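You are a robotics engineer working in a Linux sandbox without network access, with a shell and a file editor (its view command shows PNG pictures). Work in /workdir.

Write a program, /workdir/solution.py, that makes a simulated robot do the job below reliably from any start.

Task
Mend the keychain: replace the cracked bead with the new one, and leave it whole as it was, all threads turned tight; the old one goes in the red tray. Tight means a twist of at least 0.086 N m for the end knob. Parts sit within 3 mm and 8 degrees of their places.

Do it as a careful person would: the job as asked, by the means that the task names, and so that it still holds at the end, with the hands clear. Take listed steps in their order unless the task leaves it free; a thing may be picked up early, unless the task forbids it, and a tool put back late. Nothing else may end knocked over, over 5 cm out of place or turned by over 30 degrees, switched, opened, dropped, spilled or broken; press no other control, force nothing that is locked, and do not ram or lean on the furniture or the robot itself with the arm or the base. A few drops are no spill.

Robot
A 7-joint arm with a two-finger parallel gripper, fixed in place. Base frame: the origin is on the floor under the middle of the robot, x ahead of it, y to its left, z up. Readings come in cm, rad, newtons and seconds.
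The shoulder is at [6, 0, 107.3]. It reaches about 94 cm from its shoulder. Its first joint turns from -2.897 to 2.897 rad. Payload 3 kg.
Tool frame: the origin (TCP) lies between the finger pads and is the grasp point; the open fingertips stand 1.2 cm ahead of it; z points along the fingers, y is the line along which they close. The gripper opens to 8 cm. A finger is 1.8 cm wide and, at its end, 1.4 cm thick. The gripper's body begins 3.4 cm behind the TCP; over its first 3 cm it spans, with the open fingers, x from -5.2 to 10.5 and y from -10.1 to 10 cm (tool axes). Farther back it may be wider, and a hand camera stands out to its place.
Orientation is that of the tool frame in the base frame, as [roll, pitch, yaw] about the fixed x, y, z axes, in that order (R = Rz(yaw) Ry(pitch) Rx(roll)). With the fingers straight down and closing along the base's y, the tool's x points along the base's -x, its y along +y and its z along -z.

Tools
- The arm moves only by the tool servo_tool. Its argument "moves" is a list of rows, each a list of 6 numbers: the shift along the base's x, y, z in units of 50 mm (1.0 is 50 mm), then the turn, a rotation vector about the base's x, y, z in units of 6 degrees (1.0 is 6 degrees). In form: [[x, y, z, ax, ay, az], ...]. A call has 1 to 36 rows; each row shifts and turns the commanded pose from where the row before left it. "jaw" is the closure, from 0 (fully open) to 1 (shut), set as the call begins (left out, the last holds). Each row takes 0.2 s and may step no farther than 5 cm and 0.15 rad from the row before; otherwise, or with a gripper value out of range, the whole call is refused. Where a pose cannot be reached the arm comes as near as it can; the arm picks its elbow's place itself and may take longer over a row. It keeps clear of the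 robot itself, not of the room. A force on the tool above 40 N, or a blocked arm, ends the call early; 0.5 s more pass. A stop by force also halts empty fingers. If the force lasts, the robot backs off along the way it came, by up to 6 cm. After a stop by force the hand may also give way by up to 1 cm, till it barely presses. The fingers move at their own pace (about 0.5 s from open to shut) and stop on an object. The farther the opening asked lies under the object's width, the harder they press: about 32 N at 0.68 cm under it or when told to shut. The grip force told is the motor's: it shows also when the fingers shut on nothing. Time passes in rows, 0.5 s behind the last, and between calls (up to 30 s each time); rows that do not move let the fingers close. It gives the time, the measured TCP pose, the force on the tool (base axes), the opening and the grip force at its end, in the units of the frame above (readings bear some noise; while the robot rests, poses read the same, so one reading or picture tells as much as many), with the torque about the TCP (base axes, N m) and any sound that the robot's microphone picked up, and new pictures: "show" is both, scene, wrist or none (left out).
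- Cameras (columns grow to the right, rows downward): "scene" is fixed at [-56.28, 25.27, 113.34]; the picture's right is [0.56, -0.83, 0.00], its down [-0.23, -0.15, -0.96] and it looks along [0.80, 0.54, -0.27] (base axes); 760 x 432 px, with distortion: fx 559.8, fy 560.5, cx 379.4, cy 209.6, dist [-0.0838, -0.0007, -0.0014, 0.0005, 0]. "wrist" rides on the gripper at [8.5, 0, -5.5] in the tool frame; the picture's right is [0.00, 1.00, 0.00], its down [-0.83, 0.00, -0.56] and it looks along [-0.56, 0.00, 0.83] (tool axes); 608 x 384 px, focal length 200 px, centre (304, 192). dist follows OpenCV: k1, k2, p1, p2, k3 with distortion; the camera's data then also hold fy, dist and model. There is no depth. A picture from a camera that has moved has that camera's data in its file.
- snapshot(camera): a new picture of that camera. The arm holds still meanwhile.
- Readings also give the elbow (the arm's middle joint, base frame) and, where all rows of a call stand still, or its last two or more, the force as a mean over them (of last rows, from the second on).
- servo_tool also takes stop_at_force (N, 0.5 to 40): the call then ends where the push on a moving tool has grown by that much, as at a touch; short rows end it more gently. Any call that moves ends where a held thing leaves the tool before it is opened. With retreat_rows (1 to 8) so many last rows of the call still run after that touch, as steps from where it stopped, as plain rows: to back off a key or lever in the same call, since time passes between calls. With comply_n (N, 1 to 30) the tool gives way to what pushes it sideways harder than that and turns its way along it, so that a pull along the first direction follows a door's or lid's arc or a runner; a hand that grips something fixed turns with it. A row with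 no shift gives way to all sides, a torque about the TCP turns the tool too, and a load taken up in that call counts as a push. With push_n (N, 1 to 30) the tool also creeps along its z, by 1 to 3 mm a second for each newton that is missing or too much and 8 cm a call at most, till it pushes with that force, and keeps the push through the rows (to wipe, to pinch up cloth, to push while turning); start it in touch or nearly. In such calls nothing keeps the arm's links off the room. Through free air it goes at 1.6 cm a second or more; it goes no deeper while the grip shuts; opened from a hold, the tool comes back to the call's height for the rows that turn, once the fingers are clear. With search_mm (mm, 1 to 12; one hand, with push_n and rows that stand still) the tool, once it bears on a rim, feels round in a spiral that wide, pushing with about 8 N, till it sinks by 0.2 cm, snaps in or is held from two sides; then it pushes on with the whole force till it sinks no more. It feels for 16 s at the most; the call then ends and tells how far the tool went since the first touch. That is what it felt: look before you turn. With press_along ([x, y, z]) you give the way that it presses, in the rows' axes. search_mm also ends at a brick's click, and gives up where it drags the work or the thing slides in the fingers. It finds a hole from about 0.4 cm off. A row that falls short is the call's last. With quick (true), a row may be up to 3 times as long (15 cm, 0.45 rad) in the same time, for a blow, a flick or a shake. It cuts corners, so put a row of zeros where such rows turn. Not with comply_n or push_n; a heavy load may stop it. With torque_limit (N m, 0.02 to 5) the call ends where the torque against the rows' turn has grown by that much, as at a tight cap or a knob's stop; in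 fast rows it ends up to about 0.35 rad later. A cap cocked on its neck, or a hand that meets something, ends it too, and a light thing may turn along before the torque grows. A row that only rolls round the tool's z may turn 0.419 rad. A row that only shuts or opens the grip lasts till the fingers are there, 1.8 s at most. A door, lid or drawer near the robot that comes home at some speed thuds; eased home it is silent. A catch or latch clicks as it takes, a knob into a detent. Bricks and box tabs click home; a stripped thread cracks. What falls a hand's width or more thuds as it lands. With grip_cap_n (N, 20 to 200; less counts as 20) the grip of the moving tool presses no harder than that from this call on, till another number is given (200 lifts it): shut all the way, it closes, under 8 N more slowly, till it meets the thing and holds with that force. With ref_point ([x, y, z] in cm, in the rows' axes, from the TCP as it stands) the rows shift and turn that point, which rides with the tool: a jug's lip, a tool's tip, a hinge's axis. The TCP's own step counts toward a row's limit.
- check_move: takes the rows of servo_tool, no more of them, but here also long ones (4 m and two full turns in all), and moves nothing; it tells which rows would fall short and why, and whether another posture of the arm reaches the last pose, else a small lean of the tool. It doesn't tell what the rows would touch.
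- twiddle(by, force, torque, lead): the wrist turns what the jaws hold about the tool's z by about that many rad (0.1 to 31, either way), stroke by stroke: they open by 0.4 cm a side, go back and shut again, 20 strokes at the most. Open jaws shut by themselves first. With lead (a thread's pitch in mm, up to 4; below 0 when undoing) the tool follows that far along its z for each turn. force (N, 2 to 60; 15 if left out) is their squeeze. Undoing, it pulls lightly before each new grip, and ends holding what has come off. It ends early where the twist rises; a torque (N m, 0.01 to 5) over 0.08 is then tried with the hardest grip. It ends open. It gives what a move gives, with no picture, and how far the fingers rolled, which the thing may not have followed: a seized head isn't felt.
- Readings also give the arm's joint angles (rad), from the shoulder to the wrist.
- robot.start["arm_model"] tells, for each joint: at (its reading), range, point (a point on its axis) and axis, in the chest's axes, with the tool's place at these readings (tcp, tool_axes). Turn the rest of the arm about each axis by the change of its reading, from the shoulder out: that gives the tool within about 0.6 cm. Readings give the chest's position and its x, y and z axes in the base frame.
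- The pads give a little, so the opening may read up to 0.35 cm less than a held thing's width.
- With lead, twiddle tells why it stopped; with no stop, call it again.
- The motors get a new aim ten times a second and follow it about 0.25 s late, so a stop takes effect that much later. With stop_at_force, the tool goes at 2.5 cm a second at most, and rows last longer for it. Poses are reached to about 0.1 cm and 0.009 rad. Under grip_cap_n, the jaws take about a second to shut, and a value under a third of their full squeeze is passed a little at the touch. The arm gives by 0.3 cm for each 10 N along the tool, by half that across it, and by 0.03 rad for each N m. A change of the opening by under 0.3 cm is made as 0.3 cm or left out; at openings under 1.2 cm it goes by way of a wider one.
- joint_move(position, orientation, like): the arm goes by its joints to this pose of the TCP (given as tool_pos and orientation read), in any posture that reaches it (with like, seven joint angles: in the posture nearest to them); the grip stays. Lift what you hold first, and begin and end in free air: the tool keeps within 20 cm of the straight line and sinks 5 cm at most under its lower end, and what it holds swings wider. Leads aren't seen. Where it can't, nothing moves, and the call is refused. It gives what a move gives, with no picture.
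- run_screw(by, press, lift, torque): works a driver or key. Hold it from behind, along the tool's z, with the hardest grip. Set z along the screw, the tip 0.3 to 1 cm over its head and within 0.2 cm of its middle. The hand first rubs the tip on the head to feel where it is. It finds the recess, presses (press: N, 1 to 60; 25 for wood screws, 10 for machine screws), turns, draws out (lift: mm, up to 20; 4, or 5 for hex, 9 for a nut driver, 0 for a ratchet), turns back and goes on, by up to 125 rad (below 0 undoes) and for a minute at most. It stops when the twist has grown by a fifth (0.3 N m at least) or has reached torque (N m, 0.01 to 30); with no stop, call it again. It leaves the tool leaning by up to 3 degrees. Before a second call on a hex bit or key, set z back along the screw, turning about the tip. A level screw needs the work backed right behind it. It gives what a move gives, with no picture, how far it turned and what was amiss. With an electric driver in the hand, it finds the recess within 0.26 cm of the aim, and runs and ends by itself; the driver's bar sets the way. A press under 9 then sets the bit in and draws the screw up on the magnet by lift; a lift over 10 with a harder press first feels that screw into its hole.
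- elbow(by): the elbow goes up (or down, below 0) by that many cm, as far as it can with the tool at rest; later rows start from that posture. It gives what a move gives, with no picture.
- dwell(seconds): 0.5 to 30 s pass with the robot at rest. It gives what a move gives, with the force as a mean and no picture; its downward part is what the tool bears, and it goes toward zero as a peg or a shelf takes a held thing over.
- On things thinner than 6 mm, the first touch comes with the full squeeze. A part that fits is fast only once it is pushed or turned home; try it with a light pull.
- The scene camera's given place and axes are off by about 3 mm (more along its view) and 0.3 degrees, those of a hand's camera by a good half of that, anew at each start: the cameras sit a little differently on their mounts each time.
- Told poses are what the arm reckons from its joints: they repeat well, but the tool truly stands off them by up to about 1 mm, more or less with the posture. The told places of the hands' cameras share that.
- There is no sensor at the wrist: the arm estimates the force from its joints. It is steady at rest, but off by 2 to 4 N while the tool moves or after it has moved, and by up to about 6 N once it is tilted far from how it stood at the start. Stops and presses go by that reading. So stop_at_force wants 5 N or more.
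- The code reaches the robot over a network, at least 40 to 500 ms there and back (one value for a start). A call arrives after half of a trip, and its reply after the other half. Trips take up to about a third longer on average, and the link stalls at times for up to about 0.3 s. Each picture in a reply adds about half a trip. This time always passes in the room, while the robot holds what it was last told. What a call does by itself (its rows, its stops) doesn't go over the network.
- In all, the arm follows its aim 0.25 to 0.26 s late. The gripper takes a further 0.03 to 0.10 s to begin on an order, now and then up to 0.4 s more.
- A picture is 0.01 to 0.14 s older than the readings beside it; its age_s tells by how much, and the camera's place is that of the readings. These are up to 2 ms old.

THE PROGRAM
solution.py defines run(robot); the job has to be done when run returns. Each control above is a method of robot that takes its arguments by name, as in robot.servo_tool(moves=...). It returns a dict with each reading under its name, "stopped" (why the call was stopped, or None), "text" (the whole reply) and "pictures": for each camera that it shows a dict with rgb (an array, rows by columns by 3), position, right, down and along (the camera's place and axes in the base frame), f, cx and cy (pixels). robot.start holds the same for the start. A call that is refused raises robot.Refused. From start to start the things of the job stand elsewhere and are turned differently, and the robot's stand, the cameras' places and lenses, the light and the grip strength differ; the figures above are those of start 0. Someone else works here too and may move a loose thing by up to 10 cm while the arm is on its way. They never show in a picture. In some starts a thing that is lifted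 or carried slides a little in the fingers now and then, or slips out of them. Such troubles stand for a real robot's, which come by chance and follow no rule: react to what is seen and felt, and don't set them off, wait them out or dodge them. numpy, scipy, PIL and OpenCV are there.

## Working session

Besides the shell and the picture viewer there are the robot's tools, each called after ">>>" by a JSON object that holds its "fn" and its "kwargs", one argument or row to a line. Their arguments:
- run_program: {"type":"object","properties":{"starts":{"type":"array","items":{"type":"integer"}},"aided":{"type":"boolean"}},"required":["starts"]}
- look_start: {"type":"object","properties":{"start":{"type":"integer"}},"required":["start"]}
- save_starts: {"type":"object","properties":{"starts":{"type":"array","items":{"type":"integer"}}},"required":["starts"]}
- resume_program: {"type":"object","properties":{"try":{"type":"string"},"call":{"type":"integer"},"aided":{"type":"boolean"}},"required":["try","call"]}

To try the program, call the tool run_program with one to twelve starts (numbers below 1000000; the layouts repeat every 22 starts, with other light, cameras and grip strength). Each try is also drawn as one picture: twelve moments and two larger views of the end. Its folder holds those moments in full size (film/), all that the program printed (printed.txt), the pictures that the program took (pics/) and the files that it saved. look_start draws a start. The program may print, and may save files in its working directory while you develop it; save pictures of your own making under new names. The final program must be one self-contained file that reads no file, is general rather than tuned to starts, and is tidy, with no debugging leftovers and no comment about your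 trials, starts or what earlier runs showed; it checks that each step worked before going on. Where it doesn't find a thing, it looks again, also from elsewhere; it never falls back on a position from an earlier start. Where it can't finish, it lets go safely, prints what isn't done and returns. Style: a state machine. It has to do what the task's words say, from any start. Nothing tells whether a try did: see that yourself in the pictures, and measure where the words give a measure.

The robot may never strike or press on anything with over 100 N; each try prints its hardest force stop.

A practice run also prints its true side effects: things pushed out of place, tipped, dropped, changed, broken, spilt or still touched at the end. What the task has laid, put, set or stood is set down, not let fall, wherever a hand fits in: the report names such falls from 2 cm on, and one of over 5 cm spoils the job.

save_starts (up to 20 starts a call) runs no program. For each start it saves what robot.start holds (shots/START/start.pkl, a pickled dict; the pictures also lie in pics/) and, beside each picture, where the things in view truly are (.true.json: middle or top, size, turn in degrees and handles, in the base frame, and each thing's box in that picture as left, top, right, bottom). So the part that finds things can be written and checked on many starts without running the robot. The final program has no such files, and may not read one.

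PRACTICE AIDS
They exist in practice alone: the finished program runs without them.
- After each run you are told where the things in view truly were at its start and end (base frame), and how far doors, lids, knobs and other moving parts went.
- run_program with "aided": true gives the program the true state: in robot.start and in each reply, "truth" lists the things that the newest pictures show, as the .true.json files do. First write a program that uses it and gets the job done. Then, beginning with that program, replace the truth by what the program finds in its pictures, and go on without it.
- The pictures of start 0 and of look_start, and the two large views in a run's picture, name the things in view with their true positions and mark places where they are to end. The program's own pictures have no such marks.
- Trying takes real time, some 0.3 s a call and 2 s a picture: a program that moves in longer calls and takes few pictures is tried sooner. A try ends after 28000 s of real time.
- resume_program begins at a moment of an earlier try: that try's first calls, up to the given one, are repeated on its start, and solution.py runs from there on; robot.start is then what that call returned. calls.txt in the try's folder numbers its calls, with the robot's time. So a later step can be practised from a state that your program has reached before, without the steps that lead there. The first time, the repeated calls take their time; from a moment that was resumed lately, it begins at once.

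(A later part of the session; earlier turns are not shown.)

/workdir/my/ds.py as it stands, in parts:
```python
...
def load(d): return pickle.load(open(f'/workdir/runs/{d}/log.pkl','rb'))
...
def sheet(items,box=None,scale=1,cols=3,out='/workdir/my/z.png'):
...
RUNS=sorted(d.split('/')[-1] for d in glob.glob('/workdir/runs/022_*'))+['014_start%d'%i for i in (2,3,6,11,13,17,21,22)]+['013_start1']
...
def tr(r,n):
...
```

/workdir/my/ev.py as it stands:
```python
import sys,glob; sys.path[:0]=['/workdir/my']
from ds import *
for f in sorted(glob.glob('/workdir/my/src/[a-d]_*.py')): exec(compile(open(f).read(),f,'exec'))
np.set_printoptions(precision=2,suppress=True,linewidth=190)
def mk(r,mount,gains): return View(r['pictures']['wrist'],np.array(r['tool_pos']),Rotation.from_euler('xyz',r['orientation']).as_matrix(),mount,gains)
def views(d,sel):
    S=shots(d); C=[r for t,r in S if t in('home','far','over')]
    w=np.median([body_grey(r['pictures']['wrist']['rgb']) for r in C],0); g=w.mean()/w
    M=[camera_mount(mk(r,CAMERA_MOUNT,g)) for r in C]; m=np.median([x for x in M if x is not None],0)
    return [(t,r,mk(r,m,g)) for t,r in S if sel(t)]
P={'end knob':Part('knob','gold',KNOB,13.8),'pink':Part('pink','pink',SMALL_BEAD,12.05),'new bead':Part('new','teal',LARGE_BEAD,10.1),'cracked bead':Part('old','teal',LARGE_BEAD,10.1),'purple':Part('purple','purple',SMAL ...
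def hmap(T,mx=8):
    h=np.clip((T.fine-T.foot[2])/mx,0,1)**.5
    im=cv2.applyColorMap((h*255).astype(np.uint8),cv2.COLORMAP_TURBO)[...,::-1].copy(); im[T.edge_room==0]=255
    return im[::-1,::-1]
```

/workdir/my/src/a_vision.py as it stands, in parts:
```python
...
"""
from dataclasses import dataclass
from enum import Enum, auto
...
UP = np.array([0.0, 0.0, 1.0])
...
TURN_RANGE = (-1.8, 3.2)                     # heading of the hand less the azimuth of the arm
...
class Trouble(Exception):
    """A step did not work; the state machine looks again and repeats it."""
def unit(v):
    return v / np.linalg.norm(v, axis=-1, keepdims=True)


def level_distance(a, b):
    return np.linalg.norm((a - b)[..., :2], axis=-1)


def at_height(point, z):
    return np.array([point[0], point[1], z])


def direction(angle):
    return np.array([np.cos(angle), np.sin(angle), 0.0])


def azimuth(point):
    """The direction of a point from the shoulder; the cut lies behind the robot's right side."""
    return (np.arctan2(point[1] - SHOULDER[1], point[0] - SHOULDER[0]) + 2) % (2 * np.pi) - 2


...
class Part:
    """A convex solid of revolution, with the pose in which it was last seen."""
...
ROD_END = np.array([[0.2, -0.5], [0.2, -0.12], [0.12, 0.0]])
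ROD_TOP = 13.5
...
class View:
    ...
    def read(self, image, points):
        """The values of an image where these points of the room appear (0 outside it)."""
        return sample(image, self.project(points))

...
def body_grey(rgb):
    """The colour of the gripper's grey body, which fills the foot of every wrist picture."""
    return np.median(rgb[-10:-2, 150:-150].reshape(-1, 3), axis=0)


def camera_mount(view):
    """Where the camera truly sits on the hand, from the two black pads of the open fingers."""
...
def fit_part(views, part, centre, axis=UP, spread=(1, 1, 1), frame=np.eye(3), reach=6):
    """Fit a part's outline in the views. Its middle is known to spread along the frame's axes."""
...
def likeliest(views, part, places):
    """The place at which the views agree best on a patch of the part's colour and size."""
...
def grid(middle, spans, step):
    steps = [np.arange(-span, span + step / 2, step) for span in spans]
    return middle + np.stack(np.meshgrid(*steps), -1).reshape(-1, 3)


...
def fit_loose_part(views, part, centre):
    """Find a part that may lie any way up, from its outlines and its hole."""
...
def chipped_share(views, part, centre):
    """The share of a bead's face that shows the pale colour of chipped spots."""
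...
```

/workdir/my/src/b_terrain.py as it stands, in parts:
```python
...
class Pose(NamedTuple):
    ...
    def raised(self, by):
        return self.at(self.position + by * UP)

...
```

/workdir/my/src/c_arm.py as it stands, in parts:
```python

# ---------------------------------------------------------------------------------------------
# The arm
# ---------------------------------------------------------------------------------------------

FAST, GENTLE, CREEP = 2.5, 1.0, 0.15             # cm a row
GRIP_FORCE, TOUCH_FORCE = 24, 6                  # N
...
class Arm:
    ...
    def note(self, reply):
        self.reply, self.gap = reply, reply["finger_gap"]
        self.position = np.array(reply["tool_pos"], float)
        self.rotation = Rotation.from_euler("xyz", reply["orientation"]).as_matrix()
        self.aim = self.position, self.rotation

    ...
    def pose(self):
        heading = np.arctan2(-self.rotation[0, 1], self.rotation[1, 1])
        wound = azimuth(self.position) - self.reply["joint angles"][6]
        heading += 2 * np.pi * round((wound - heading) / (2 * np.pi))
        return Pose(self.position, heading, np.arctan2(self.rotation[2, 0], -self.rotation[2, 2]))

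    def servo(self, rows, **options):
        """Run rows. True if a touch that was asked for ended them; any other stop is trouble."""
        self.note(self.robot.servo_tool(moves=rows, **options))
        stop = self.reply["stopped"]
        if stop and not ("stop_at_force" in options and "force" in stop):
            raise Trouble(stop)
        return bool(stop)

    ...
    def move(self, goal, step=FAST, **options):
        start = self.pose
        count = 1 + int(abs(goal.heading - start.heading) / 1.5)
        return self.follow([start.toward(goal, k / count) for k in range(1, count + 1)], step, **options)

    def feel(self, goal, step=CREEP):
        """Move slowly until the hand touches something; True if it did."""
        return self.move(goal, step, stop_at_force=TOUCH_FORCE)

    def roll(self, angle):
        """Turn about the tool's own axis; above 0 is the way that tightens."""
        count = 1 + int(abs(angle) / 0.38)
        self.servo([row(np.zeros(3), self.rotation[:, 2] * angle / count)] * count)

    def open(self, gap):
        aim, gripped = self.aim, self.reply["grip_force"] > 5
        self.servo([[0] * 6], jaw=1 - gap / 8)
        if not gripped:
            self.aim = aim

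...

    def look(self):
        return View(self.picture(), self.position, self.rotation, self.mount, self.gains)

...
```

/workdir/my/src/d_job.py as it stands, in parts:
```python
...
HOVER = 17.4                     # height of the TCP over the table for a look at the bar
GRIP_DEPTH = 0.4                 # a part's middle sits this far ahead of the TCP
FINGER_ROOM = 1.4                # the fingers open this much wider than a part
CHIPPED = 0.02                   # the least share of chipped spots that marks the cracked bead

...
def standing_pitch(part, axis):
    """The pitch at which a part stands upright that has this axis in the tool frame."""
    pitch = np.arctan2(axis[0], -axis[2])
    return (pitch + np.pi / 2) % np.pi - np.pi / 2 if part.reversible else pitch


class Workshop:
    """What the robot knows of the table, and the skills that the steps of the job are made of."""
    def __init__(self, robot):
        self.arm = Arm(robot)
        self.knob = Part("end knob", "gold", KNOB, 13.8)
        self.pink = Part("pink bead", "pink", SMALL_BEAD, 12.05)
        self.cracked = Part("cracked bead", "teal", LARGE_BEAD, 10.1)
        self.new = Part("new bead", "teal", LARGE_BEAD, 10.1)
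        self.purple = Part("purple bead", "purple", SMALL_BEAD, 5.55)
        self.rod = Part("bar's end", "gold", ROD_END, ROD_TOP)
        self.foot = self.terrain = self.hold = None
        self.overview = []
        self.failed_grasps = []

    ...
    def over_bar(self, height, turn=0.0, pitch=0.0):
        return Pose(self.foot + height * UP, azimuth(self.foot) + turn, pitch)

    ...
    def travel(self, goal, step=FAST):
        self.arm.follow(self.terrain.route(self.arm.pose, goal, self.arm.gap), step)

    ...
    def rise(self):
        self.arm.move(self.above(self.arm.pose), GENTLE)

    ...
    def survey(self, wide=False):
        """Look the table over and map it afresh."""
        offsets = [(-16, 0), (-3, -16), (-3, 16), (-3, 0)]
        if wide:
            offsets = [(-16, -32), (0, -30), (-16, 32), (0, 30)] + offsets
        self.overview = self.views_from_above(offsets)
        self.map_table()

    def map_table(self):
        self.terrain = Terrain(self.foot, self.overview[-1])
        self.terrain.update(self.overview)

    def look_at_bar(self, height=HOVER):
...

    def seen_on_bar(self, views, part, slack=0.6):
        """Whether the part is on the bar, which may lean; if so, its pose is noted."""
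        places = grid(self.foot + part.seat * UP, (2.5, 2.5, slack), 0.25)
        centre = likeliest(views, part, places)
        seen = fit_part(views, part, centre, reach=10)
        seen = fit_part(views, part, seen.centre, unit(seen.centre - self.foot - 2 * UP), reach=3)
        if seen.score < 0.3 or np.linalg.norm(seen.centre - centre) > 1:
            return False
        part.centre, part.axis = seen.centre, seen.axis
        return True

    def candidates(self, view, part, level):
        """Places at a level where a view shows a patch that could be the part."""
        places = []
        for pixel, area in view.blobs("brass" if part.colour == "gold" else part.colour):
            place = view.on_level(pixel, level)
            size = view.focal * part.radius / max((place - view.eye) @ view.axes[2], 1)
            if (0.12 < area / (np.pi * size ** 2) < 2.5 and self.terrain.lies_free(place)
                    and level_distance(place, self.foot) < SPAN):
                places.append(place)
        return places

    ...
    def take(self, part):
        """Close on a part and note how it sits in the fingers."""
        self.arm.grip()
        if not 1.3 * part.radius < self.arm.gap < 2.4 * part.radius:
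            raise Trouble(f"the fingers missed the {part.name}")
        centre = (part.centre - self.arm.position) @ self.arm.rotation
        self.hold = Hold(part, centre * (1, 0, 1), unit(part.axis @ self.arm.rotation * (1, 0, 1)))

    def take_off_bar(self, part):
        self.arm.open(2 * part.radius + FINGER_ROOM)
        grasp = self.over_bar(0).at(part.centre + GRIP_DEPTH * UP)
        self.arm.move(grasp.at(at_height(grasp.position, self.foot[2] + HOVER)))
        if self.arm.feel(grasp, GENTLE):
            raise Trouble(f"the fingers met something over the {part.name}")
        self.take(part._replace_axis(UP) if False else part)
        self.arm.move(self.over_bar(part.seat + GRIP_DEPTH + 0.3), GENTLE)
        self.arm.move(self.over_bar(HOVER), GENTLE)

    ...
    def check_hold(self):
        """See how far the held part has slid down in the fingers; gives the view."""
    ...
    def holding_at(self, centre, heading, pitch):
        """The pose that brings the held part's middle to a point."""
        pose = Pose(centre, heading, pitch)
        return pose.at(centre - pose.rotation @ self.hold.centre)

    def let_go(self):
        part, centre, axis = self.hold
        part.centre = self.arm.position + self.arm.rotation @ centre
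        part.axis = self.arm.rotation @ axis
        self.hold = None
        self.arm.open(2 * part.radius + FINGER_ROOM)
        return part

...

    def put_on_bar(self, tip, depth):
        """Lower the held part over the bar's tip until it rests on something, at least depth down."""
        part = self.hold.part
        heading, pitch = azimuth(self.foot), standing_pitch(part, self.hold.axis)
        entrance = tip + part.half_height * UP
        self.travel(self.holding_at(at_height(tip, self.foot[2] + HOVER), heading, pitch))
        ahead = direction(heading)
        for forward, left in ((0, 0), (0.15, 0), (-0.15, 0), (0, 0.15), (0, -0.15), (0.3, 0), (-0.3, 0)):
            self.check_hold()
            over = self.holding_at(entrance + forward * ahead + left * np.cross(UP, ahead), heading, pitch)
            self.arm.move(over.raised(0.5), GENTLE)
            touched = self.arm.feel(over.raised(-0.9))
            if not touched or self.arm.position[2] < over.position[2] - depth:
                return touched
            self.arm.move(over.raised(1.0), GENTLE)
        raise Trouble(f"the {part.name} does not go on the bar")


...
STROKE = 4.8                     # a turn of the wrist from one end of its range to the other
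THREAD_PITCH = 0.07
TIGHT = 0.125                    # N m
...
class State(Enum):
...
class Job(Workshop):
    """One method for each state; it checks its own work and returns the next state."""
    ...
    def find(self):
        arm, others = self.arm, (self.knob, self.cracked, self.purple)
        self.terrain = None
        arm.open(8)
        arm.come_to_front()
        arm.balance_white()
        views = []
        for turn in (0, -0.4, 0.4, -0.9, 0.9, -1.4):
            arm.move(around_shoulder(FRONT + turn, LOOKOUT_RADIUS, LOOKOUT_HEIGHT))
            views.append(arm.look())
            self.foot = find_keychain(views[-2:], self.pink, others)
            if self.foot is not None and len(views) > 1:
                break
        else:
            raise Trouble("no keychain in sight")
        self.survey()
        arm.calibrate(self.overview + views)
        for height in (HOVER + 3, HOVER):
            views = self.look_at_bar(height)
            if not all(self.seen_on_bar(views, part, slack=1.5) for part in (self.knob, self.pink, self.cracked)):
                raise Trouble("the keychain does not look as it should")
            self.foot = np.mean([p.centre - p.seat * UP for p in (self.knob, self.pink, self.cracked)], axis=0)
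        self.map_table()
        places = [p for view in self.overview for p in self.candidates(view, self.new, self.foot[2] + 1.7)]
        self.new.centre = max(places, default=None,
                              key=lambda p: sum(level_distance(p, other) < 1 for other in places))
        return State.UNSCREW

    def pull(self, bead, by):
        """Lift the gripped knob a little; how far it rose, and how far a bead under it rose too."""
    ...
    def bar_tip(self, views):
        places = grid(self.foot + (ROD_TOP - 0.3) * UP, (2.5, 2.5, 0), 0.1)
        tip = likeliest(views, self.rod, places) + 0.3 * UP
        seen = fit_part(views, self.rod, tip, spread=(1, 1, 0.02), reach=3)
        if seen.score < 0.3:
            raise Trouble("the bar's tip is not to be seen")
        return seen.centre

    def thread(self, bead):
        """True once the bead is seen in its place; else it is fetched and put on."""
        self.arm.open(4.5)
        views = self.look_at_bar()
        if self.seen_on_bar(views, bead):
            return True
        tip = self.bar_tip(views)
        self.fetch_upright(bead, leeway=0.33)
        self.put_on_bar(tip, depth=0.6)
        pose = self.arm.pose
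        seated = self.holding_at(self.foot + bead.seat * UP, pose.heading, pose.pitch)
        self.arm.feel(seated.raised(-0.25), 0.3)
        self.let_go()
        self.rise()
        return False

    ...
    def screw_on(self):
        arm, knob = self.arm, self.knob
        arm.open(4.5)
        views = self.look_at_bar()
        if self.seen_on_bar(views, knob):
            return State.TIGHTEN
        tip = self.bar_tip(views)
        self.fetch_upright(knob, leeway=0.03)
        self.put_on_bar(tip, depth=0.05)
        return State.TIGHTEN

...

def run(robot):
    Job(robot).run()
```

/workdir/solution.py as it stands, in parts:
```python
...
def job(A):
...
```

```bash
cd /workdir/my/src; python - <<'E'
s=open('a_vision.py').read()
s=s.replace('from dataclasses import dataclass','from collections import Counter\nfrom contextlib import suppress\nfrom dataclasses import dataclass')
open('a_vision.py','w').write(s)

s=open('c_arm.py').read()
old=s[s.index('    def feel('):s.index('    def roll(')]
s=s.replace(old,'''    def feel(self, goal, step=CREEP):
        """Move down slowly until the hand touches something; True if it did."""
        return (self.move(goal, step, stop_at_force=TOUCH_FORCE)
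                or self.position[2] > goal.position[2] + 0.18)

''')
old=s[s.index('    def open('):s.index('    def look(')]
s=s.replace(old,'''    def stand(self, **options):
        aim = self.aim
        self.servo([[0] * 6], **options)
        self.aim = aim

    def open(self, gap):
        gripped = self.reply["grip_force"] > 5
        self.stand(jaw=1 - gap / 8)
        if gripped:              # on letting go, the robot aims at where it stands
            self.aim = self.position, self.rotation

    def grip(self, force=GRIP_FORCE):
        self.stand(jaw=1, grip_cap_n=force)

    def picture(self):
        self.stand(show="wrist")
        return self.reply["pictures"]["wrist"]

''')
open('c_arm.py','w').write(s)

s=open('d_job.py').read()
s=s.replace('self.take(part._replace_axis(UP) if False else part)','part.axis = UP\n        self.take(part)')
old=s[s.index('    def put_on_bar('):s.index('\n\n# ------',s.index('    def put_on_bar('))]
s=s.replace(old,'''    def offers(self, tip, turn=0.0):
        """Lower the held part on the bar's tip, a little to another side each time; yields how deep."""
        part = self.hold.part
        heading, pitch = azimuth(self.foot) + turn, standing_pitch(part, self.hold.axis)
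        self.travel(self.holding_at(at_height(tip, self.foot[2] + HOVER), heading, pitch))
        ahead, entrance = direction(heading), tip + part.half_height * UP
        for forward, left in ((0, 0), (0.15, 0), (-0.15, 0), (0, 0.15), (0, -0.15), (0.3, 0), (-0.3, 0)):
            self.check_hold()
            over = self.holding_at(entrance + forward * ahead + left * np.cross(UP, ahead), heading, pitch)
            self.arm.move(over.raised(0.5), GENTLE)
            self.arm.feel(over.raised(-0.75))
            yield over.position[2] - self.arm.position[2]
            self.arm.move(over.raised(0.8), GENTLE)
        raise Trouble(f"the {part.name} does not go on the bar")
''')
s=s.replace('''        self.put_on_bar(tip, depth=0.6)
''','''        next(depth for depth in self.offers(tip) if depth > 0.55)
''')
old=s[s.index('        self.put_on_bar(tip, depth=0.05)'):s.index('def run(robot)')]
s=s.replace(old,'''        for _ in self.offers(tip, TURN_RANGE[1] - 0.1):
            arm.move(arm.pose.raised(-0.1), CREEP)
            arm.roll(STROKE)
            started = arm.pose
            knob.centre = arm.position + arm.rotation @ self.hold.centre
            _, bead_rise = self.pull(self.pink, 0.5)
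            if bead_rise > 0.2:
                arm.move(started.raised(0.05), GENTLE)
                self.let_go()
                self.rise()
                return State.TIGHTEN

    def grip_knob(self, turn, force=GRIP_FORCE):
        """Take hold of the knob on the bar, and stand the bar straight with it."""
        arm, knob = self.arm, self.knob
        grasp = self.over_bar(0, turn).at(knob.centre + 0.3 * UP)
        arm.move(grasp.raised(3))
        arm.open(2 * knob.radius + FINGER_ROOM)
        arm.move(grasp, GENTLE)
        arm.grip(force)
        if not 1.3 * knob.radius < arm.gap < 2.4 * knob.radius:
            raise Trouble("the fingers missed the end knob")
        arm.move(grasp.at(at_height(self.foot, grasp.position[2])), CREEP)

    def tighten(self):
        arm, knob = self.arm, self.knob
        self.tight = False
        arm.open(4.5)
        if not self.seen_on_bar(self.look_at_bar(), knob):
            return State.SCREW_ON
        self.grip_knob(0)
        for _ in range(8):
            arm.note(arm.robot.twiddle(by=12, force=20, lead=10 * THREAD_PITCH, torque=TIGHT))
            stop, rolled = arm.reply["stopped"], abs(arm.reply["fingers rolled"])
            if stop and "torque" not in stop:
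                raise Trouble(stop)
            height = max(arm.position[2] - self.foot[2], knob.seat + 0.3)
            arm.move(arm.pose.at(self.foot + height * UP), GENTLE)
            if stop and rolled < 1:
                break
        else:
            raise Trouble("the knob turns without getting tight")
        arm.move(self.over_bar(knob.seat + 0.3, 0.25))
        arm.grip(20)             # a last short twist, which the slipping of the pads keeps gentle
        arm.move(self.over_bar(knob.seat + 0.3, -0.25))
        arm.open(4.5)
        self.rise()
        return State.INSPECT

    def inspect(self):
        views = self.look_at_bar()
        for part, mend in ((self.knob, State.SCREW_ON), (self.pink, State.UNSCREW), (self.new, State.UNSCREW)):
            if not self.seen_on_bar(views, part):
                return mend
        if self.knob.centre[2] - self.foot[2] > self.knob.seat + 0.15:
            return State.TIGHTEN
        if level_distance(self.knob.centre, self.foot) > 0.4:
            self.grip_knob(0)
            self.arm.open(4.5)
            self.rise()
            return State.INSPECT
        return State.DONE


''')
s=s.replace('        self.tight = False\n','')
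open('d_job.py','w').write(s)
E
cat > ../dev.py <<'E'


# ======================= development wrapper =======================
import pickle, sys, time, traceback
np.set_printoptions(precision=2, suppress=True, linewidth=200)
class Proxy:
    def __init__(s, robot):
        s.r = robot; s.start = robot.start; s.Refused = robot.Refused; s.log = [('start', {}, dict(robot.start))]; s.truth = {}; s.t = 0; s.out = open('notes.txt', 'w'); s.hook = None
    def say(s, *a):
        print('[%d %.0f]' % (len(s.log) - 1, s.t), *a, file=s.out, flush=True)
    def __getattr__(s, name):
        def call(**kw):
            tag = '/'.join([f.name for f in traceback.extract_stack()[:-1] if f.name not in ('run', 'wrapped', '<module>', 'servo', 'follow', 'picture', 'stand') and 'solution' in f.filename])
            if s.hook: s.hook(name, kw, tag)
            r = getattr(s.r, name)(**kw)
            s.log.append((tag, kw, dict(r))); s.t = r.get('time', s.t)
            if r.get('pictures') and r.get('truth'): s.truth = r['truth']
            snd = [l for l in r['text'].split('\n') if 'sound' in l]
            if snd or (r.get('stopped') and ('feel' not in tag or 'as much' not in r['stopped'])): s.say('  !', tag, (r.get('stopped') or '')[:70], snd, r.get('fingers rolled', ''))
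            return r
        return call
def true_of(px, part, centre):
    n = 'small bead' if part.name in ('pink bead', 'purple bead') else part.name
    L = [t for t in px.truth if t['name'] == n]
    if not L: return ''
    t = min(L, key=lambda t: np.linalg.norm(np.array(t['centre']) - centre))
    return 'err %s tilt %s yaw %s' % (centre - t['centre'], t['tilt'], t['yaw'])
def trace(px):
    def wrap(name, after):
        f = getattr(Job, name)
        def wrapped(self, *a, **k):
            r = f(self, *a, **k); m = after(self, r, *a, **k)
            if m is not None: px.say(name, m)
            return r
        setattr(Job, name, wrapped)
    tl = lambda p: round(float(np.degrees(np.arccos(np.clip(p.axis[2], -1, 1)))))
    wrap('seen_on_bar', lambda s, r, v, p, **k: f'{p.name} ' + (f'{p.centre - s.foot} {true_of(px, p, p.centre)}' if r else 'no'))
    wrap('examine', lambda s, r, p, pl: f'{p.name} at {pl} ' + (f'-> {p.centre} tilt {tl(p)} | {true_of(px, p, p.centre)}' if r else 'no'))
    wrap('pull', lambda s, r, *a: r)
    wrap('survey', lambda s, r, *a: a)
    wrap('bar_tip', lambda s, r, v: r - s.foot)
    wrap('best_grasp', lambda s, r, p: f'{r.position - p.centre} turn {r.heading - azimuth(r.position):.2f} pitch {r.pitch:.2f}')
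    wrap('free_spot', lambda s, r, p: f'{r[0]} turn {r[1] - azimuth(r[0]):.2f} pitch {p:.2f} from bar {level_distance(r[0], s.foot):.1f}')
    wrap('take', lambda s, r, p: None if len(px.log) > 3 and 'unscrew' in px.log[-1][0] else f'{p.name} {s.hold.centre} {s.hold.axis} gap {s.arm.gap}')
    wrap('check_hold', lambda s, r: f'{s.hold.centre} {true_of(px, s.hold.part, s.arm.position + s.arm.rotation @ s.hold.centre)}')
    wrap('let_go', lambda s, r: f'{r.name} {r.centre}')
    for st in list(State)[:-1]: wrap(st.name.lower(), lambda s, r: f'=> {r.name}')
    off = Job.offers
    def offers(self, *a, **k):
        for d in off(self, *a, **k):
            px.say('offer depth %.2f' % d); yield d
    Job.offers = offers
def inject(px, job): pass
def run(robot):
    px = Proxy(robot); trace(px); job = Job(px); inject(px, job)
    globals()['print'] = lambda *a, **k: __import__('builtins').print(*a, **k) if k else (px.say('>>', *a), __import__('builtins').print(*[str(x)[:100] for x in a]))
    try: job.run()
    except Exception:
        px.say(traceback.format_exc()); print('CRASH', traceback.format_exc()[-90:])
    finally:
        pickle.dump(px.log, open('log2.pkl', 'wb'))
E
cat > ../build.sh <<'E'
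#!/bin/bash
# build.sh [final | dev [injection file]]
cd /workdir/my
if [ "$1" = final ]; then cat src/[a-d]_*.py > ../solution.py; else cat src/[a-d]_*.py dev.py $2 > ../solution.py; fi
python -m py_compile ../solution.py && wc -l ../solution.py; rm -rf ../__pycache__
E
chmod +x ../build.sh; ../build.sh dev; cd /workdir; cat > my/t12.py <<'E'
from ev import *
import time
rng=np.random.default_rng(0)
for d in RUNS[:10]:
    V=views(d,lambda t:t.startswith('loose') or t in('cal','bare','pre cracked bead','near new bead','left cracked bead'))
    W=Workshop.__new__(Workshop); cal=[v for t,r,v in V if t=='cal']; r0=[r for t,r,v in V if t=='cal'][0]
    W.foot=np.array(tr(r0,'pink')['centre'])-12.05*UP; W.rod=Part('rod','gold',ROD_END,ROD_TOP)
    bare=[v for t,r,v in V if t=='bare']
    o=[]
    for vs in(cal,bare):
        for n in('end knob','pink','cracked bead'):
            p=P[n]; c=likeliest(vs,p,grid(W.foot+p.seat*UP,(2.5,2.5,.6),.25)); s=fit_part(vs,p,fit_part(vs,p,c,reach=10).centre,reach=3); o.append(s.score)
    ch=[chipped_share(cal,P['cracked bead'],W.foot+10.1*UP)]
    for tg,n in(('left cracked bead','cracked bead'),('near new bead','new bead'),('loose new bead','new bead')):
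        X=[(r,v) for t,r,v in V if t==tg and tr(r,n)]
        ch.append(chipped_share([v for r,v in X],P[n],np.array(tr(X[0][0],n)['centre'])) if X else np.nan)
    try: tip=Job.bar_tip(W,bare)-W.foot
    except Trouble: tip=None
    print(d,np.array(o),'chip',np.array(ch).round(3),'tip',tip)
    for n in('end knob','pink','new bead'):
        X=[(tr(r,n),v) for t,r,v in V if t=='loose '+n and tr(r,n)]
        if not X: continue
        T=X[1][0]; c=np.array(T['centre']); vs=[v for _,v in X]; t0=time.time()
        s=fit_loose_part(vs,P[n],c+rng.normal(0,.12,3))
        print('     ',n.ljust(9),'d %.0f'%np.linalg.norm(vs[1].eye-c),s.centre-c,'tilt',T['tilt'],'%.0f'%np.degrees(np.arccos(s.axis[2])),'score %.2f'%s.score,'%.1fs'%(time.time()-t0))
E
python my/t12.py
```

```text
1364 ../solution.py
022_start15 [0.8  0.55 0.51 0.2  0.   0.05] chip [0.02 0.05 0.   0.  ] tip [-0.    0.03 13.48]
      end knob  d 22 [ 0.07 -0.1  -0.01] tilt 124 45 score 0.95 0.2s
      new bead  d 14 [ 0.07 -0.11 -0.02] tilt 180 0 score 0.97 0.1s
022_start18 [0.97 0.56 0.55 0.2  0.   0.  ] chip [0.02 0.05 0.   0.  ] tip [ 0.03 -0.03 13.48]
      end knob  d 13 [ 0.04 -0.08 -0.  ] tilt 180 180 score 0.77 0.2s
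      new bead  d 13 [ 0.01 -0.04  0.01] tilt 0 0 score 0.93 0.1s
022_start19 [0.94 0.56 0.49 0.19 0.01 0.  ] chip [0.02 0.05 0.   0.  ] tip [-0.07  0.01 13.48]
      end knob  d 14 [ 0.    0.03 -0.01] tilt 180 180 score 0.82 0.2s
      pink      d 14 [ 0.01 -0.03  0.03] tilt 121 58 score 0.92 0.1s
      new bead  d 14 [ 0.03  0.04 -0.09] tilt 90 90 score 0.99 0.1s
022_start29 [0.95 0.55 0.51 0.2  0.   0.  ] chip [0.02 0.07 0.   0.  ] tip [-0.08 -0.01 13.49]
      end knob  d 13 [ 0.    0.   -0.03] tilt 180 180 score 0.85 0.2s
      pink      d 13 [ 0.   -0.03  0.02] tilt 59 58 score 0.99 0.1s
      new bead  d 28 [-0.26 -0.14 -0.31] tilt 0 0 score 0.78 0.1s
022_start30 [0.88 0.56 0.48 0.17 0.   0.  ] chip [0.02 0.07 0.    nan] tip [-0.05  0.06 13.5 ]
      end knob  d 13 [ 0.08  0.08 -0.07] tilt 90 90 score 0.95 0.2s
      pink      d 12 [0.08 0.02 0.09] tilt 90 90 score 0.97 0.1s
022_start32 [0.89 0.56 0.51 0.18 0.   0.  ] chip [0.02 0.04 0.   0.  ] tip [-0.05 -0.08 13.48]
      end knob  d 13 [-0.03 -0.06 -0.05] tilt 0 0 score 1.00 0.2s
      new bead  d 22 [ 0.04 -0.12 -0.04] tilt 90 90 score 0.93 0.1s
022_start33 [1.   0.56 0.43 0.09 0.06 0.  ] chip [0.02 0.05 0.   0.  ] tip [ 0.03  0.01 13.5 ]
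      pink      d 22 [-0.02  0.06  0.14] tilt 0 0 score 0.86 0.1s
      new bead  d 21 [-0.05  0.03  0.06] tilt 0 0 score 0.81 0.1s
022_start35 [0.95 0.55 0.47 0.19 0.   0.  ] chip [0.02 0.06 0.   0.  ] tip [ 0.02 -0.08 13.49]
      end knob  d 14 [ 0.07 -0.07 -0.07] tilt 90 90 score 0.96 0.2s
      pink      d 22 [ 0.08 -0.09 -0.  ] tilt 121 58 score 0.99 0.1s
      new bead  d 22 [ 0.07 -0.08 -0.02] tilt 0 0 score 0.86 0.1s
022_start36 [0.97 0.55 0.44 0.19 0.   0.  ] chip [0.02 0.06 0.   0.  ] tip [-0.  -0.  13.5]
      new bead  d 22 [ 0.02 -0.1   0.1 ] tilt 0 0 score 0.99 0.1s
022_start7 [0.93 0.56 0.44 0.18 0.   0.  ] chip [0.02 0.07 0.   0.  ] tip [ 0.    0.01 13.49]
      end knob  d 22 [-0.02  0.02  0.1 ] tilt 0 0 score 0.74 0.2s
      new bead  d 22 [-0.05  0.05  0.  ] tilt 90 0 score 0.82 0.1s
```

```bash
cd /workdir/my; sed -i 's/^CHIPPED = 0.02  /CHIPPED = 0.012 /; s/if seen.score < 0.3 or np.linalg.norm(seen.centre - centre) > 1:/if seen.score < 0.33 or np.linalg.norm(seen.centre - centre) > 1:/' src/d_job.py; ./build.sh dev; wc -l src/* dev.py
```

```text
1364 ../solution.py
  356 src/a_vision.py
  183 src/b_terrain.py
  133 src/c_arm.py
  631 src/d_job.py
   61 dev.py
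 1364 total
```

>>> {"fn": "run_program", "kwargs": {
  "starts": [0,3],
  "aided": true
}}

```text
start 0: the program ran to its end; ended at 311 s after 178 calls; force stops 0; side effects: none; picture: runs/023_start0/film.png
truly, at the start (base frame, cm): small bead middle [2.0, 71.5, 79.5], turned 0.0 degrees; small bead middle [2.0, 71.5, 81.2], turned 0.0 degrees; spacer bead middle [2.0, 71.5, 82.5], turned 0.0 degrees; new bead middle [-9.0, 63.6, 75.7], turned 23.0 degrees; small bead middle [2.0, 71.5, 86.0], turned 0.0 degrees; end knob middle [2.0, 71.5, 87.8], turned 0.0 degrees; cracked bead middle [2.0, 71.5, 84.1], turned 0.0 degrees; red tray top [21.0, 70.5, 74.4], turned 0.0 degrees; keychain bar middle [2.0, 71.5, 81.3], turned 0.0 degrees; scrap tray middle [21.0, 70.5, 74.9], turned 0.0 degrees
truly, at the end (base frame, cm): small bead middle [2.0, 71.5, 79.5], turned 0.0 degrees; small bead middle [2.0, 71.5, 81.2], turned 0.0 degrees; spacer bead middle [2.0, 71.5, 82.5], turned 0.0 degrees; new bead middle [-9.0, 63.6, 75.7], turned 23.0 degrees; small bead middle [2.0, 71.5, 86.0], turned 0.0 degrees; end knob middle [2.0, 71.5, 87.8], turned 0.0 degrees; cracked bead middle [2.0, 71.5, 84.1], turned 0.0 degrees; red tray top [21.0, 70.5, 74.4], turned 0.0 degrees; keychain bar middle [2.0, 71.5, 81.3], turned 0.0 degrees; large bead middle [-11.1, 68.5, 75.7], turned 23.0 degrees; bead peg board middle [-17.5, 62.8, 74.7], turned 23.0 degrees; scrap tray middle [21.0, 70.5, 74.9], turned 0.0 degrees
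Trying to find the keychain: the keychain does not look as it should
Trying to find the keychain: the keychain does not look as it should
Trying to find the keychain: the keychain does not look as it should
Trying to find the keychain: the keychain does not look as it should
Trying to find the keychain: the keychain does not look as it should
Trying to find the keychain: the keychain does not look as it should
Not done: find the keychain; unscrew the end knob; put the end knob aside; put the pink bead aside;

start 3: the program ran to its end; ended at 271 s after 168 calls; force stops 0; side effects: none; picture: runs/023_start3/film.png
truly, at the start (base frame, cm): small bead middle [12.0, 66.5, 79.5], turned 0.0 degrees; small bead middle [12.0, 66.5, 81.2], turned 0.0 degrees; spacer bead middle [12.0, 66.5, 82.5], turned 0.0 degrees; new bead middle [1.1, 63.6, 75.7], turned 16.0 degrees; small bead middle [12.0, 66.5, 86.0], turned 0.0 degrees; end knob middle [12.0, 66.5, 87.8], turned 0.0 degrees; cracked bead middle [12.0, 66.5, 84.1], turned 0.0 degrees; red tray top [31.0, 65.5, 74.4], turned 0.0 degrees; bead peg board middle [-7.5, 63.9, 74.7], turned 16.0 degrees; keychain bar middle [12.0, 66.5, 81.3], turned 0.0 degrees; large bead middle [-0.4, 68.7, 75.7], turned 16.0 degrees
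truly, at the end (base frame, cm): small bead middle [12.0, 66.5, 79.5], turned 0.0 degrees; small bead middle [12.0, 66.5, 81.2], turned 0.0 degrees; new bead middle [1.1, 63.6, 75.7], turned 16.0 degrees; small bead middle [12.0, 66.5, 86.0], turned 0.0 degrees; end knob middle [12.0, 66.5, 87.8], turned 0.0 degrees; cracked bead middle [12.0, 66.5, 84.1], turned 0.0 degrees; red tray top [31.0, 65.5, 74.4], turned 0.0 degrees; keychain bar middle [12.0, 66.5, 81.3], turned 0.0 degrees; large bead middle [-0.4, 68.7, 75.7], turned 16.0 degrees; bead peg board middle [-7.5, 63.9, 74.7], turned 16.0 degrees; scrap tray middle [31.0, 65.5, 74.9], turned 0.0 degrees
Trying to find the keychain: the keychain does not look as it should
Trying to find the keychain: the keychain does not look as it should
Trying to find the keychain: the keychain does not look as it should
Trying to find the keychain: the keychain does not look as it should
Trying to find the keychain: the keychain does not look as it should
Trying to find the keychain: the keychain does not look as it should
Not done: find the keychain; unscrew the end knob; put the end knob aside; put the pink bead aside;
```

```bash
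cd /workdir; head -8 runs/023_start0/notes.txt; head -4 runs/023_start3/notes.txt; cat > my/lg.py <<'E'
from ev import *
def log2(d): return pickle.load(open(f'/workdir/runs/{d}/log2.pkl','rb'))
def pics(d,a=0,b=9999): return [(i,t,r) for i,(t,kw,r) in enumerate(log2(d)) if a<=i<=b and r.get('pictures') and 'wrist' in r['pictures']]
def cal2(d):
    C=[r for i,t,r in pics(d) if t.startswith('find') and r['finger_gap']>7.9][:7]
    w=body_grey(C[0]['pictures']['wrist']['rgb']); g=w.mean()/w
    M=[camera_mount(mk(r,CAMERA_MOUNT,g)) for r in C]; return np.median([x for x in M if x is not None],0),g
def views2(d,a,b):
    m,g=cal2(d); return [(i,r,mk(r,m,g)) for i,t,r in pics(d,a,b)]
if __name__=='__main__':
    d,a,b=sys.argv[1],int(sys.argv[2]),int(sys.argv[3])
    box=tuple(map(int,sys.argv[4].split(','))) if len(sys.argv)>4 else None
    L=[(f'{i} '+'/'.join(t.split('/')[-3:]),r['pictures']['wrist']['rgb']) for i,t,r in pics(d,a,b)]
    sheet(L,box=box,scale=float(sys.argv[5]) if len(sys.argv)>5 else 1,cols=int(sys.argv[6]) if len(sys.argv)>6 else 3)
E
python my/lg.py 023_start0 0 28
```

```text
[18 30] survey ()
[25 43] seen_on_bar end knob [ 0.13 -0.02 14.23] err [0.   0.03 0.02] tilt 0 yaw 0.0
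[25 43] seen_on_bar pink bead no
[25 43] >> Trying to find the keychain: the keychain does not look as it should
[46 79] survey ()
[53 93] seen_on_bar end knob [-0.82  1.65 12.66] err [ 0.05  0.01 -0.01] tilt 0 yaw 0.0
[53 93] seen_on_bar pink bead [-0.82  1.64 10.92] err [0.04 0.   0.05] tilt 0 yaw 0.0
[53 93] seen_on_bar cracked bead [-0.84  1.63  9.12] err [ 0.02 -0.01  0.15] tilt 0 yaw 0.0
[19 30] survey ()
[26 43] seen_on_bar end knob [-0.07  1.13 13.43] err [0.05 0.06 0.09] tilt 0 yaw 0.0
[26 43] seen_on_bar pink bead no
[26 43] >> Trying to find the keychain: the keychain does not look as it should
```

View /workdir/my/z.png

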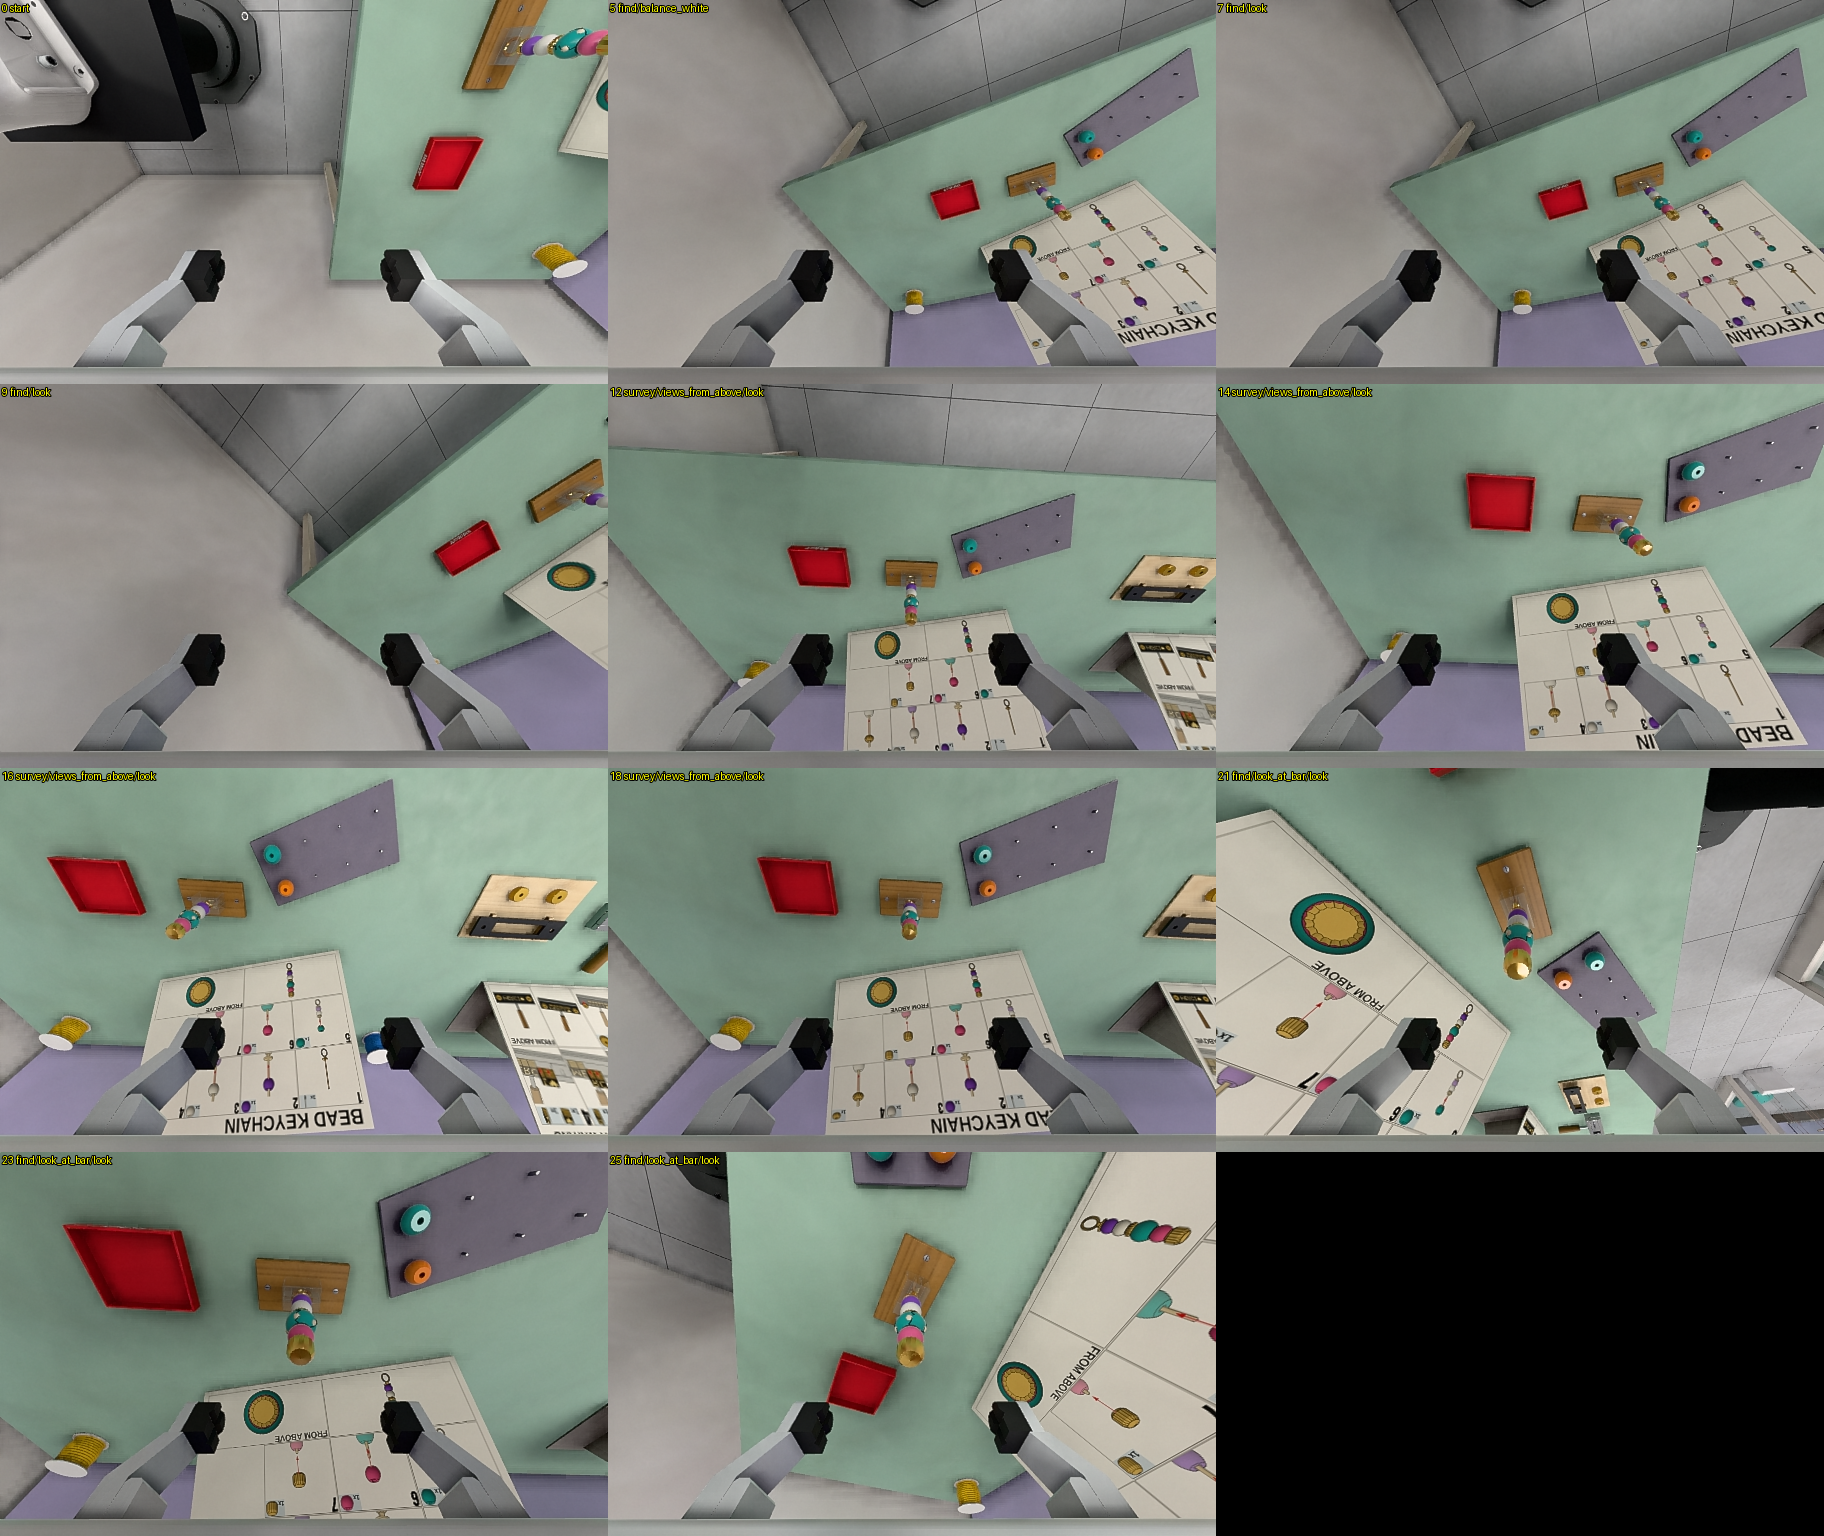

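```bash
cd /workdir/my/src; python - <<'E'
s=open('d_job.py').read()
old=s[s.index('    def seen_on_bar('):s.index('    def candidates(')]
s=s.replace(old,'''    def seen_on_bar(self, views, part, slack=0.6):
        """Whether the part is on the bar, which may lean; if so, its pose is noted."""
        pivot, seat = self.foot + BAR_PIVOT * UP, self.foot + part.seat * UP
        in_line = pivot + (part.seat - BAR_PIVOT) * self.bar_axis
        found = fit_part(views, part, likeliest(views, part, grid(seat, (2.5, 2.5, slack), 0.25)), reach=10)
        seen = max((fit_part(views, part, centre, unit(centre - pivot)) for centre in (in_line, found.centre)),
                   key=lambda sighting: sighting.score)
        if seen.score < 0.33 or abs(seen.centre[2] - seat[2]) > slack + 0.3:
            return False
        part.centre, part.axis = seen.centre, seen.axis
        self.bar_axis = unit(seen.centre - pivot)
        return True

''')
s=s.replace("GRIP_DEPTH = 0.4 ","BAR_PIVOT = 2.0                  # height of the point in the holder about which the bar can lean\nGRIP_DEPTH = 0.4 ")
s=s.replace("        self.overview = []\n","        self.bar_axis = UP\n        self.overview = []\n")
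old=s[s.index('        for height in (HOVER + 3, HOVER):'):s.index('        self.map_table()\n        places')]
s=s.replace(old,'''        for height in (HOVER + 3, HOVER):
            views = self.look_at_bar(height)
            if not self.seen_on_bar(views, self.knob, slack=2.5):
                raise Trouble("the end knob is not to be seen")
            self.foot, self.bar_axis = self.knob.centre - self.knob.seat * UP, UP
        if not all(self.seen_on_bar(views, part) for part in (self.pink, self.cracked)):
            raise Trouble("the keychain does not look as it should")
        self.foot = np.mean([part.centre - part.seat * UP for part in (self.knob, self.pink)], axis=0)
''')
open('d_job.py','w').write(s)
E
cd ..; ./build.sh dev
```

```text
1371 ../solution.py
```

>>> {"fn": "run_program", "kwargs": {
  "starts": [0,3],
  "aided": true
}}

```text
start 0: the program ran to its end; ended at 1995 s after 876 calls; force stops 0; side effects: none; picture: runs/024_start0/film.png
truly, at the start (base frame, cm): small bead middle [2.0, 71.5, 79.5], turned 0.0 degrees; small bead middle [2.0, 71.5, 81.2], turned 0.0 degrees; spacer bead middle [2.0, 71.5, 82.5], turned 0.0 degrees; new bead middle [-9.0, 63.6, 75.7], turned 23.0 degrees; small bead middle [2.0, 71.5, 86.0], turned 0.0 degrees; end knob middle [2.0, 71.5, 87.8], turned 0.0 degrees; cracked bead middle [2.0, 71.5, 84.1], turned 0.0 degrees; red tray top [21.0, 70.5, 74.4], turned 0.0 degrees; keychain bar middle [2.0, 71.5, 81.3], turned 0.0 degrees; scrap tray middle [21.0, 70.5, 74.9], turned 0.0 degrees
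truly, at the end (base frame, cm): small bead middle [2.0, 71.5, 79.5], turned 3.0 degrees; small bead middle [2.0, 71.5, 81.2], turned 3.0 degrees; spacer bead middle [2.0, 71.5, 82.5], turned 3.0 degrees; new bead middle [-9.0, 63.6, 75.7], turned 23.0 degrees; small bead middle [-9.4, 76.9, 74.8], turned 18.0 degrees; end knob middle [11.4, 64.1, 74.9], turned -177.0 degrees; cracked bead middle [20.8, 71.2, 75.5], turned 15.0 degrees; red tray top [21.0, 70.5, 74.4], turned 0.0 degrees; keychain bar middle [2.0, 71.5, 81.3], turned 3.0 degrees; large bead middle [-11.1, 68.5, 75.7], turned 23.0 degrees; bead peg board middle [-17.5, 62.8, 74.7], turned 23.0 degrees; scrap tray middle [21.0, 70.5, 74.9], turned 0.0 degrees
Trying to put the cracked bead in the red tray: the cracked bead is nowhere to be seen
Trying to put the cracked bead in the red tray: the cracked bead is nowhere to be seen
Trying to put the cracked bead in the red tray: the cracked bead is nowhere to be seen
Trying to put the cracked bead in the red tray: the cracked bead is nowhere to be seen
Trying to put the cracked bead in the red tray: the cracked bead is nowhere to be seen
Not done: put the cracked bead in the red tray; thread the new bead; thread the pink bead; start the

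start 3: the program ran to its end; ended at 1164 s after 548 calls; force stops 0; side effects: wj bead worn was dropped, not set down; picture: runs/024_start3/film.png
truly, at the start (base frame, cm): small bead middle [12.0, 66.5, 79.5], turned 0.0 degrees; small bead middle [12.0, 66.5, 81.2], turned 0.0 degrees; spacer bead middle [12.0, 66.5, 82.5], turned 0.0 degrees; new bead middle [1.1, 63.6, 75.7], turned 16.0 degrees; small bead middle [12.0, 66.5, 86.0], turned 0.0 degrees; end knob middle [12.0, 66.5, 87.8], turned 0.0 degrees; cracked bead middle [12.0, 66.5, 84.1], turned 0.0 degrees; red tray top [31.0, 65.5, 74.4], turned 0.0 degrees; bead peg board middle [-7.5, 63.9, 74.7], turned 16.0 degrees; keychain bar middle [12.0, 66.5, 81.3], turned 0.0 degrees; large bead middle [-0.4, 68.7, 75.7], turned 16.0 degrees
truly, at the end (base frame, cm): small bead middle [12.0, 66.5, 79.5], turned 3.0 degrees; small bead middle [12.0, 66.5, 81.2], turned 3.0 degrees; spacer bead middle [12.0, 66.5, 82.5], turned 3.0 degrees; new bead middle [1.1, 63.6, 75.7], turned 16.0 degrees; small bead middle [21.9, 75.7, 74.8], turned 37.0 degrees; end knob middle [21.5, 59.7, 74.9], turned -38.0 degrees; cracked bead middle [20.3, 63.1, 75.1], turned -55.0 degrees; red tray top [32.6, 65.4, 74.4], turned 0.0 degrees; keychain bar middle [12.0, 66.5, 81.3], turned 3.0 degrees; large bead middle [-0.4, 68.7, 75.7], turned 16.0 degrees; bead peg board middle [-7.5, 63.9, 74.7], turned 16.0 degrees; scrap tray middle [32.6, 65.4, 74.9], turned 0.0 degrees
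Trying to put the cracked bead in the red tray: stopped in row 6: the held thing left the tool; the 
Trying to put the cracked bead in the red tray: the cracked bead is nowhere to be seen
Trying to put the cracked bead in the red tray: the cracked bead is nowhere to be seen
Trying to put the cracked bead in the red tray: the cracked bead is nowhere to be seen
Trying to put the cracked bead in the red tray: the cracked bead is nowhere to be seen
Trying to put the cracked bead in the red tray: the cracked bead is nowhere to be seen
Not done: put the cracked bead in the red tray; thread the new bead; thread the pink bead; start the
```

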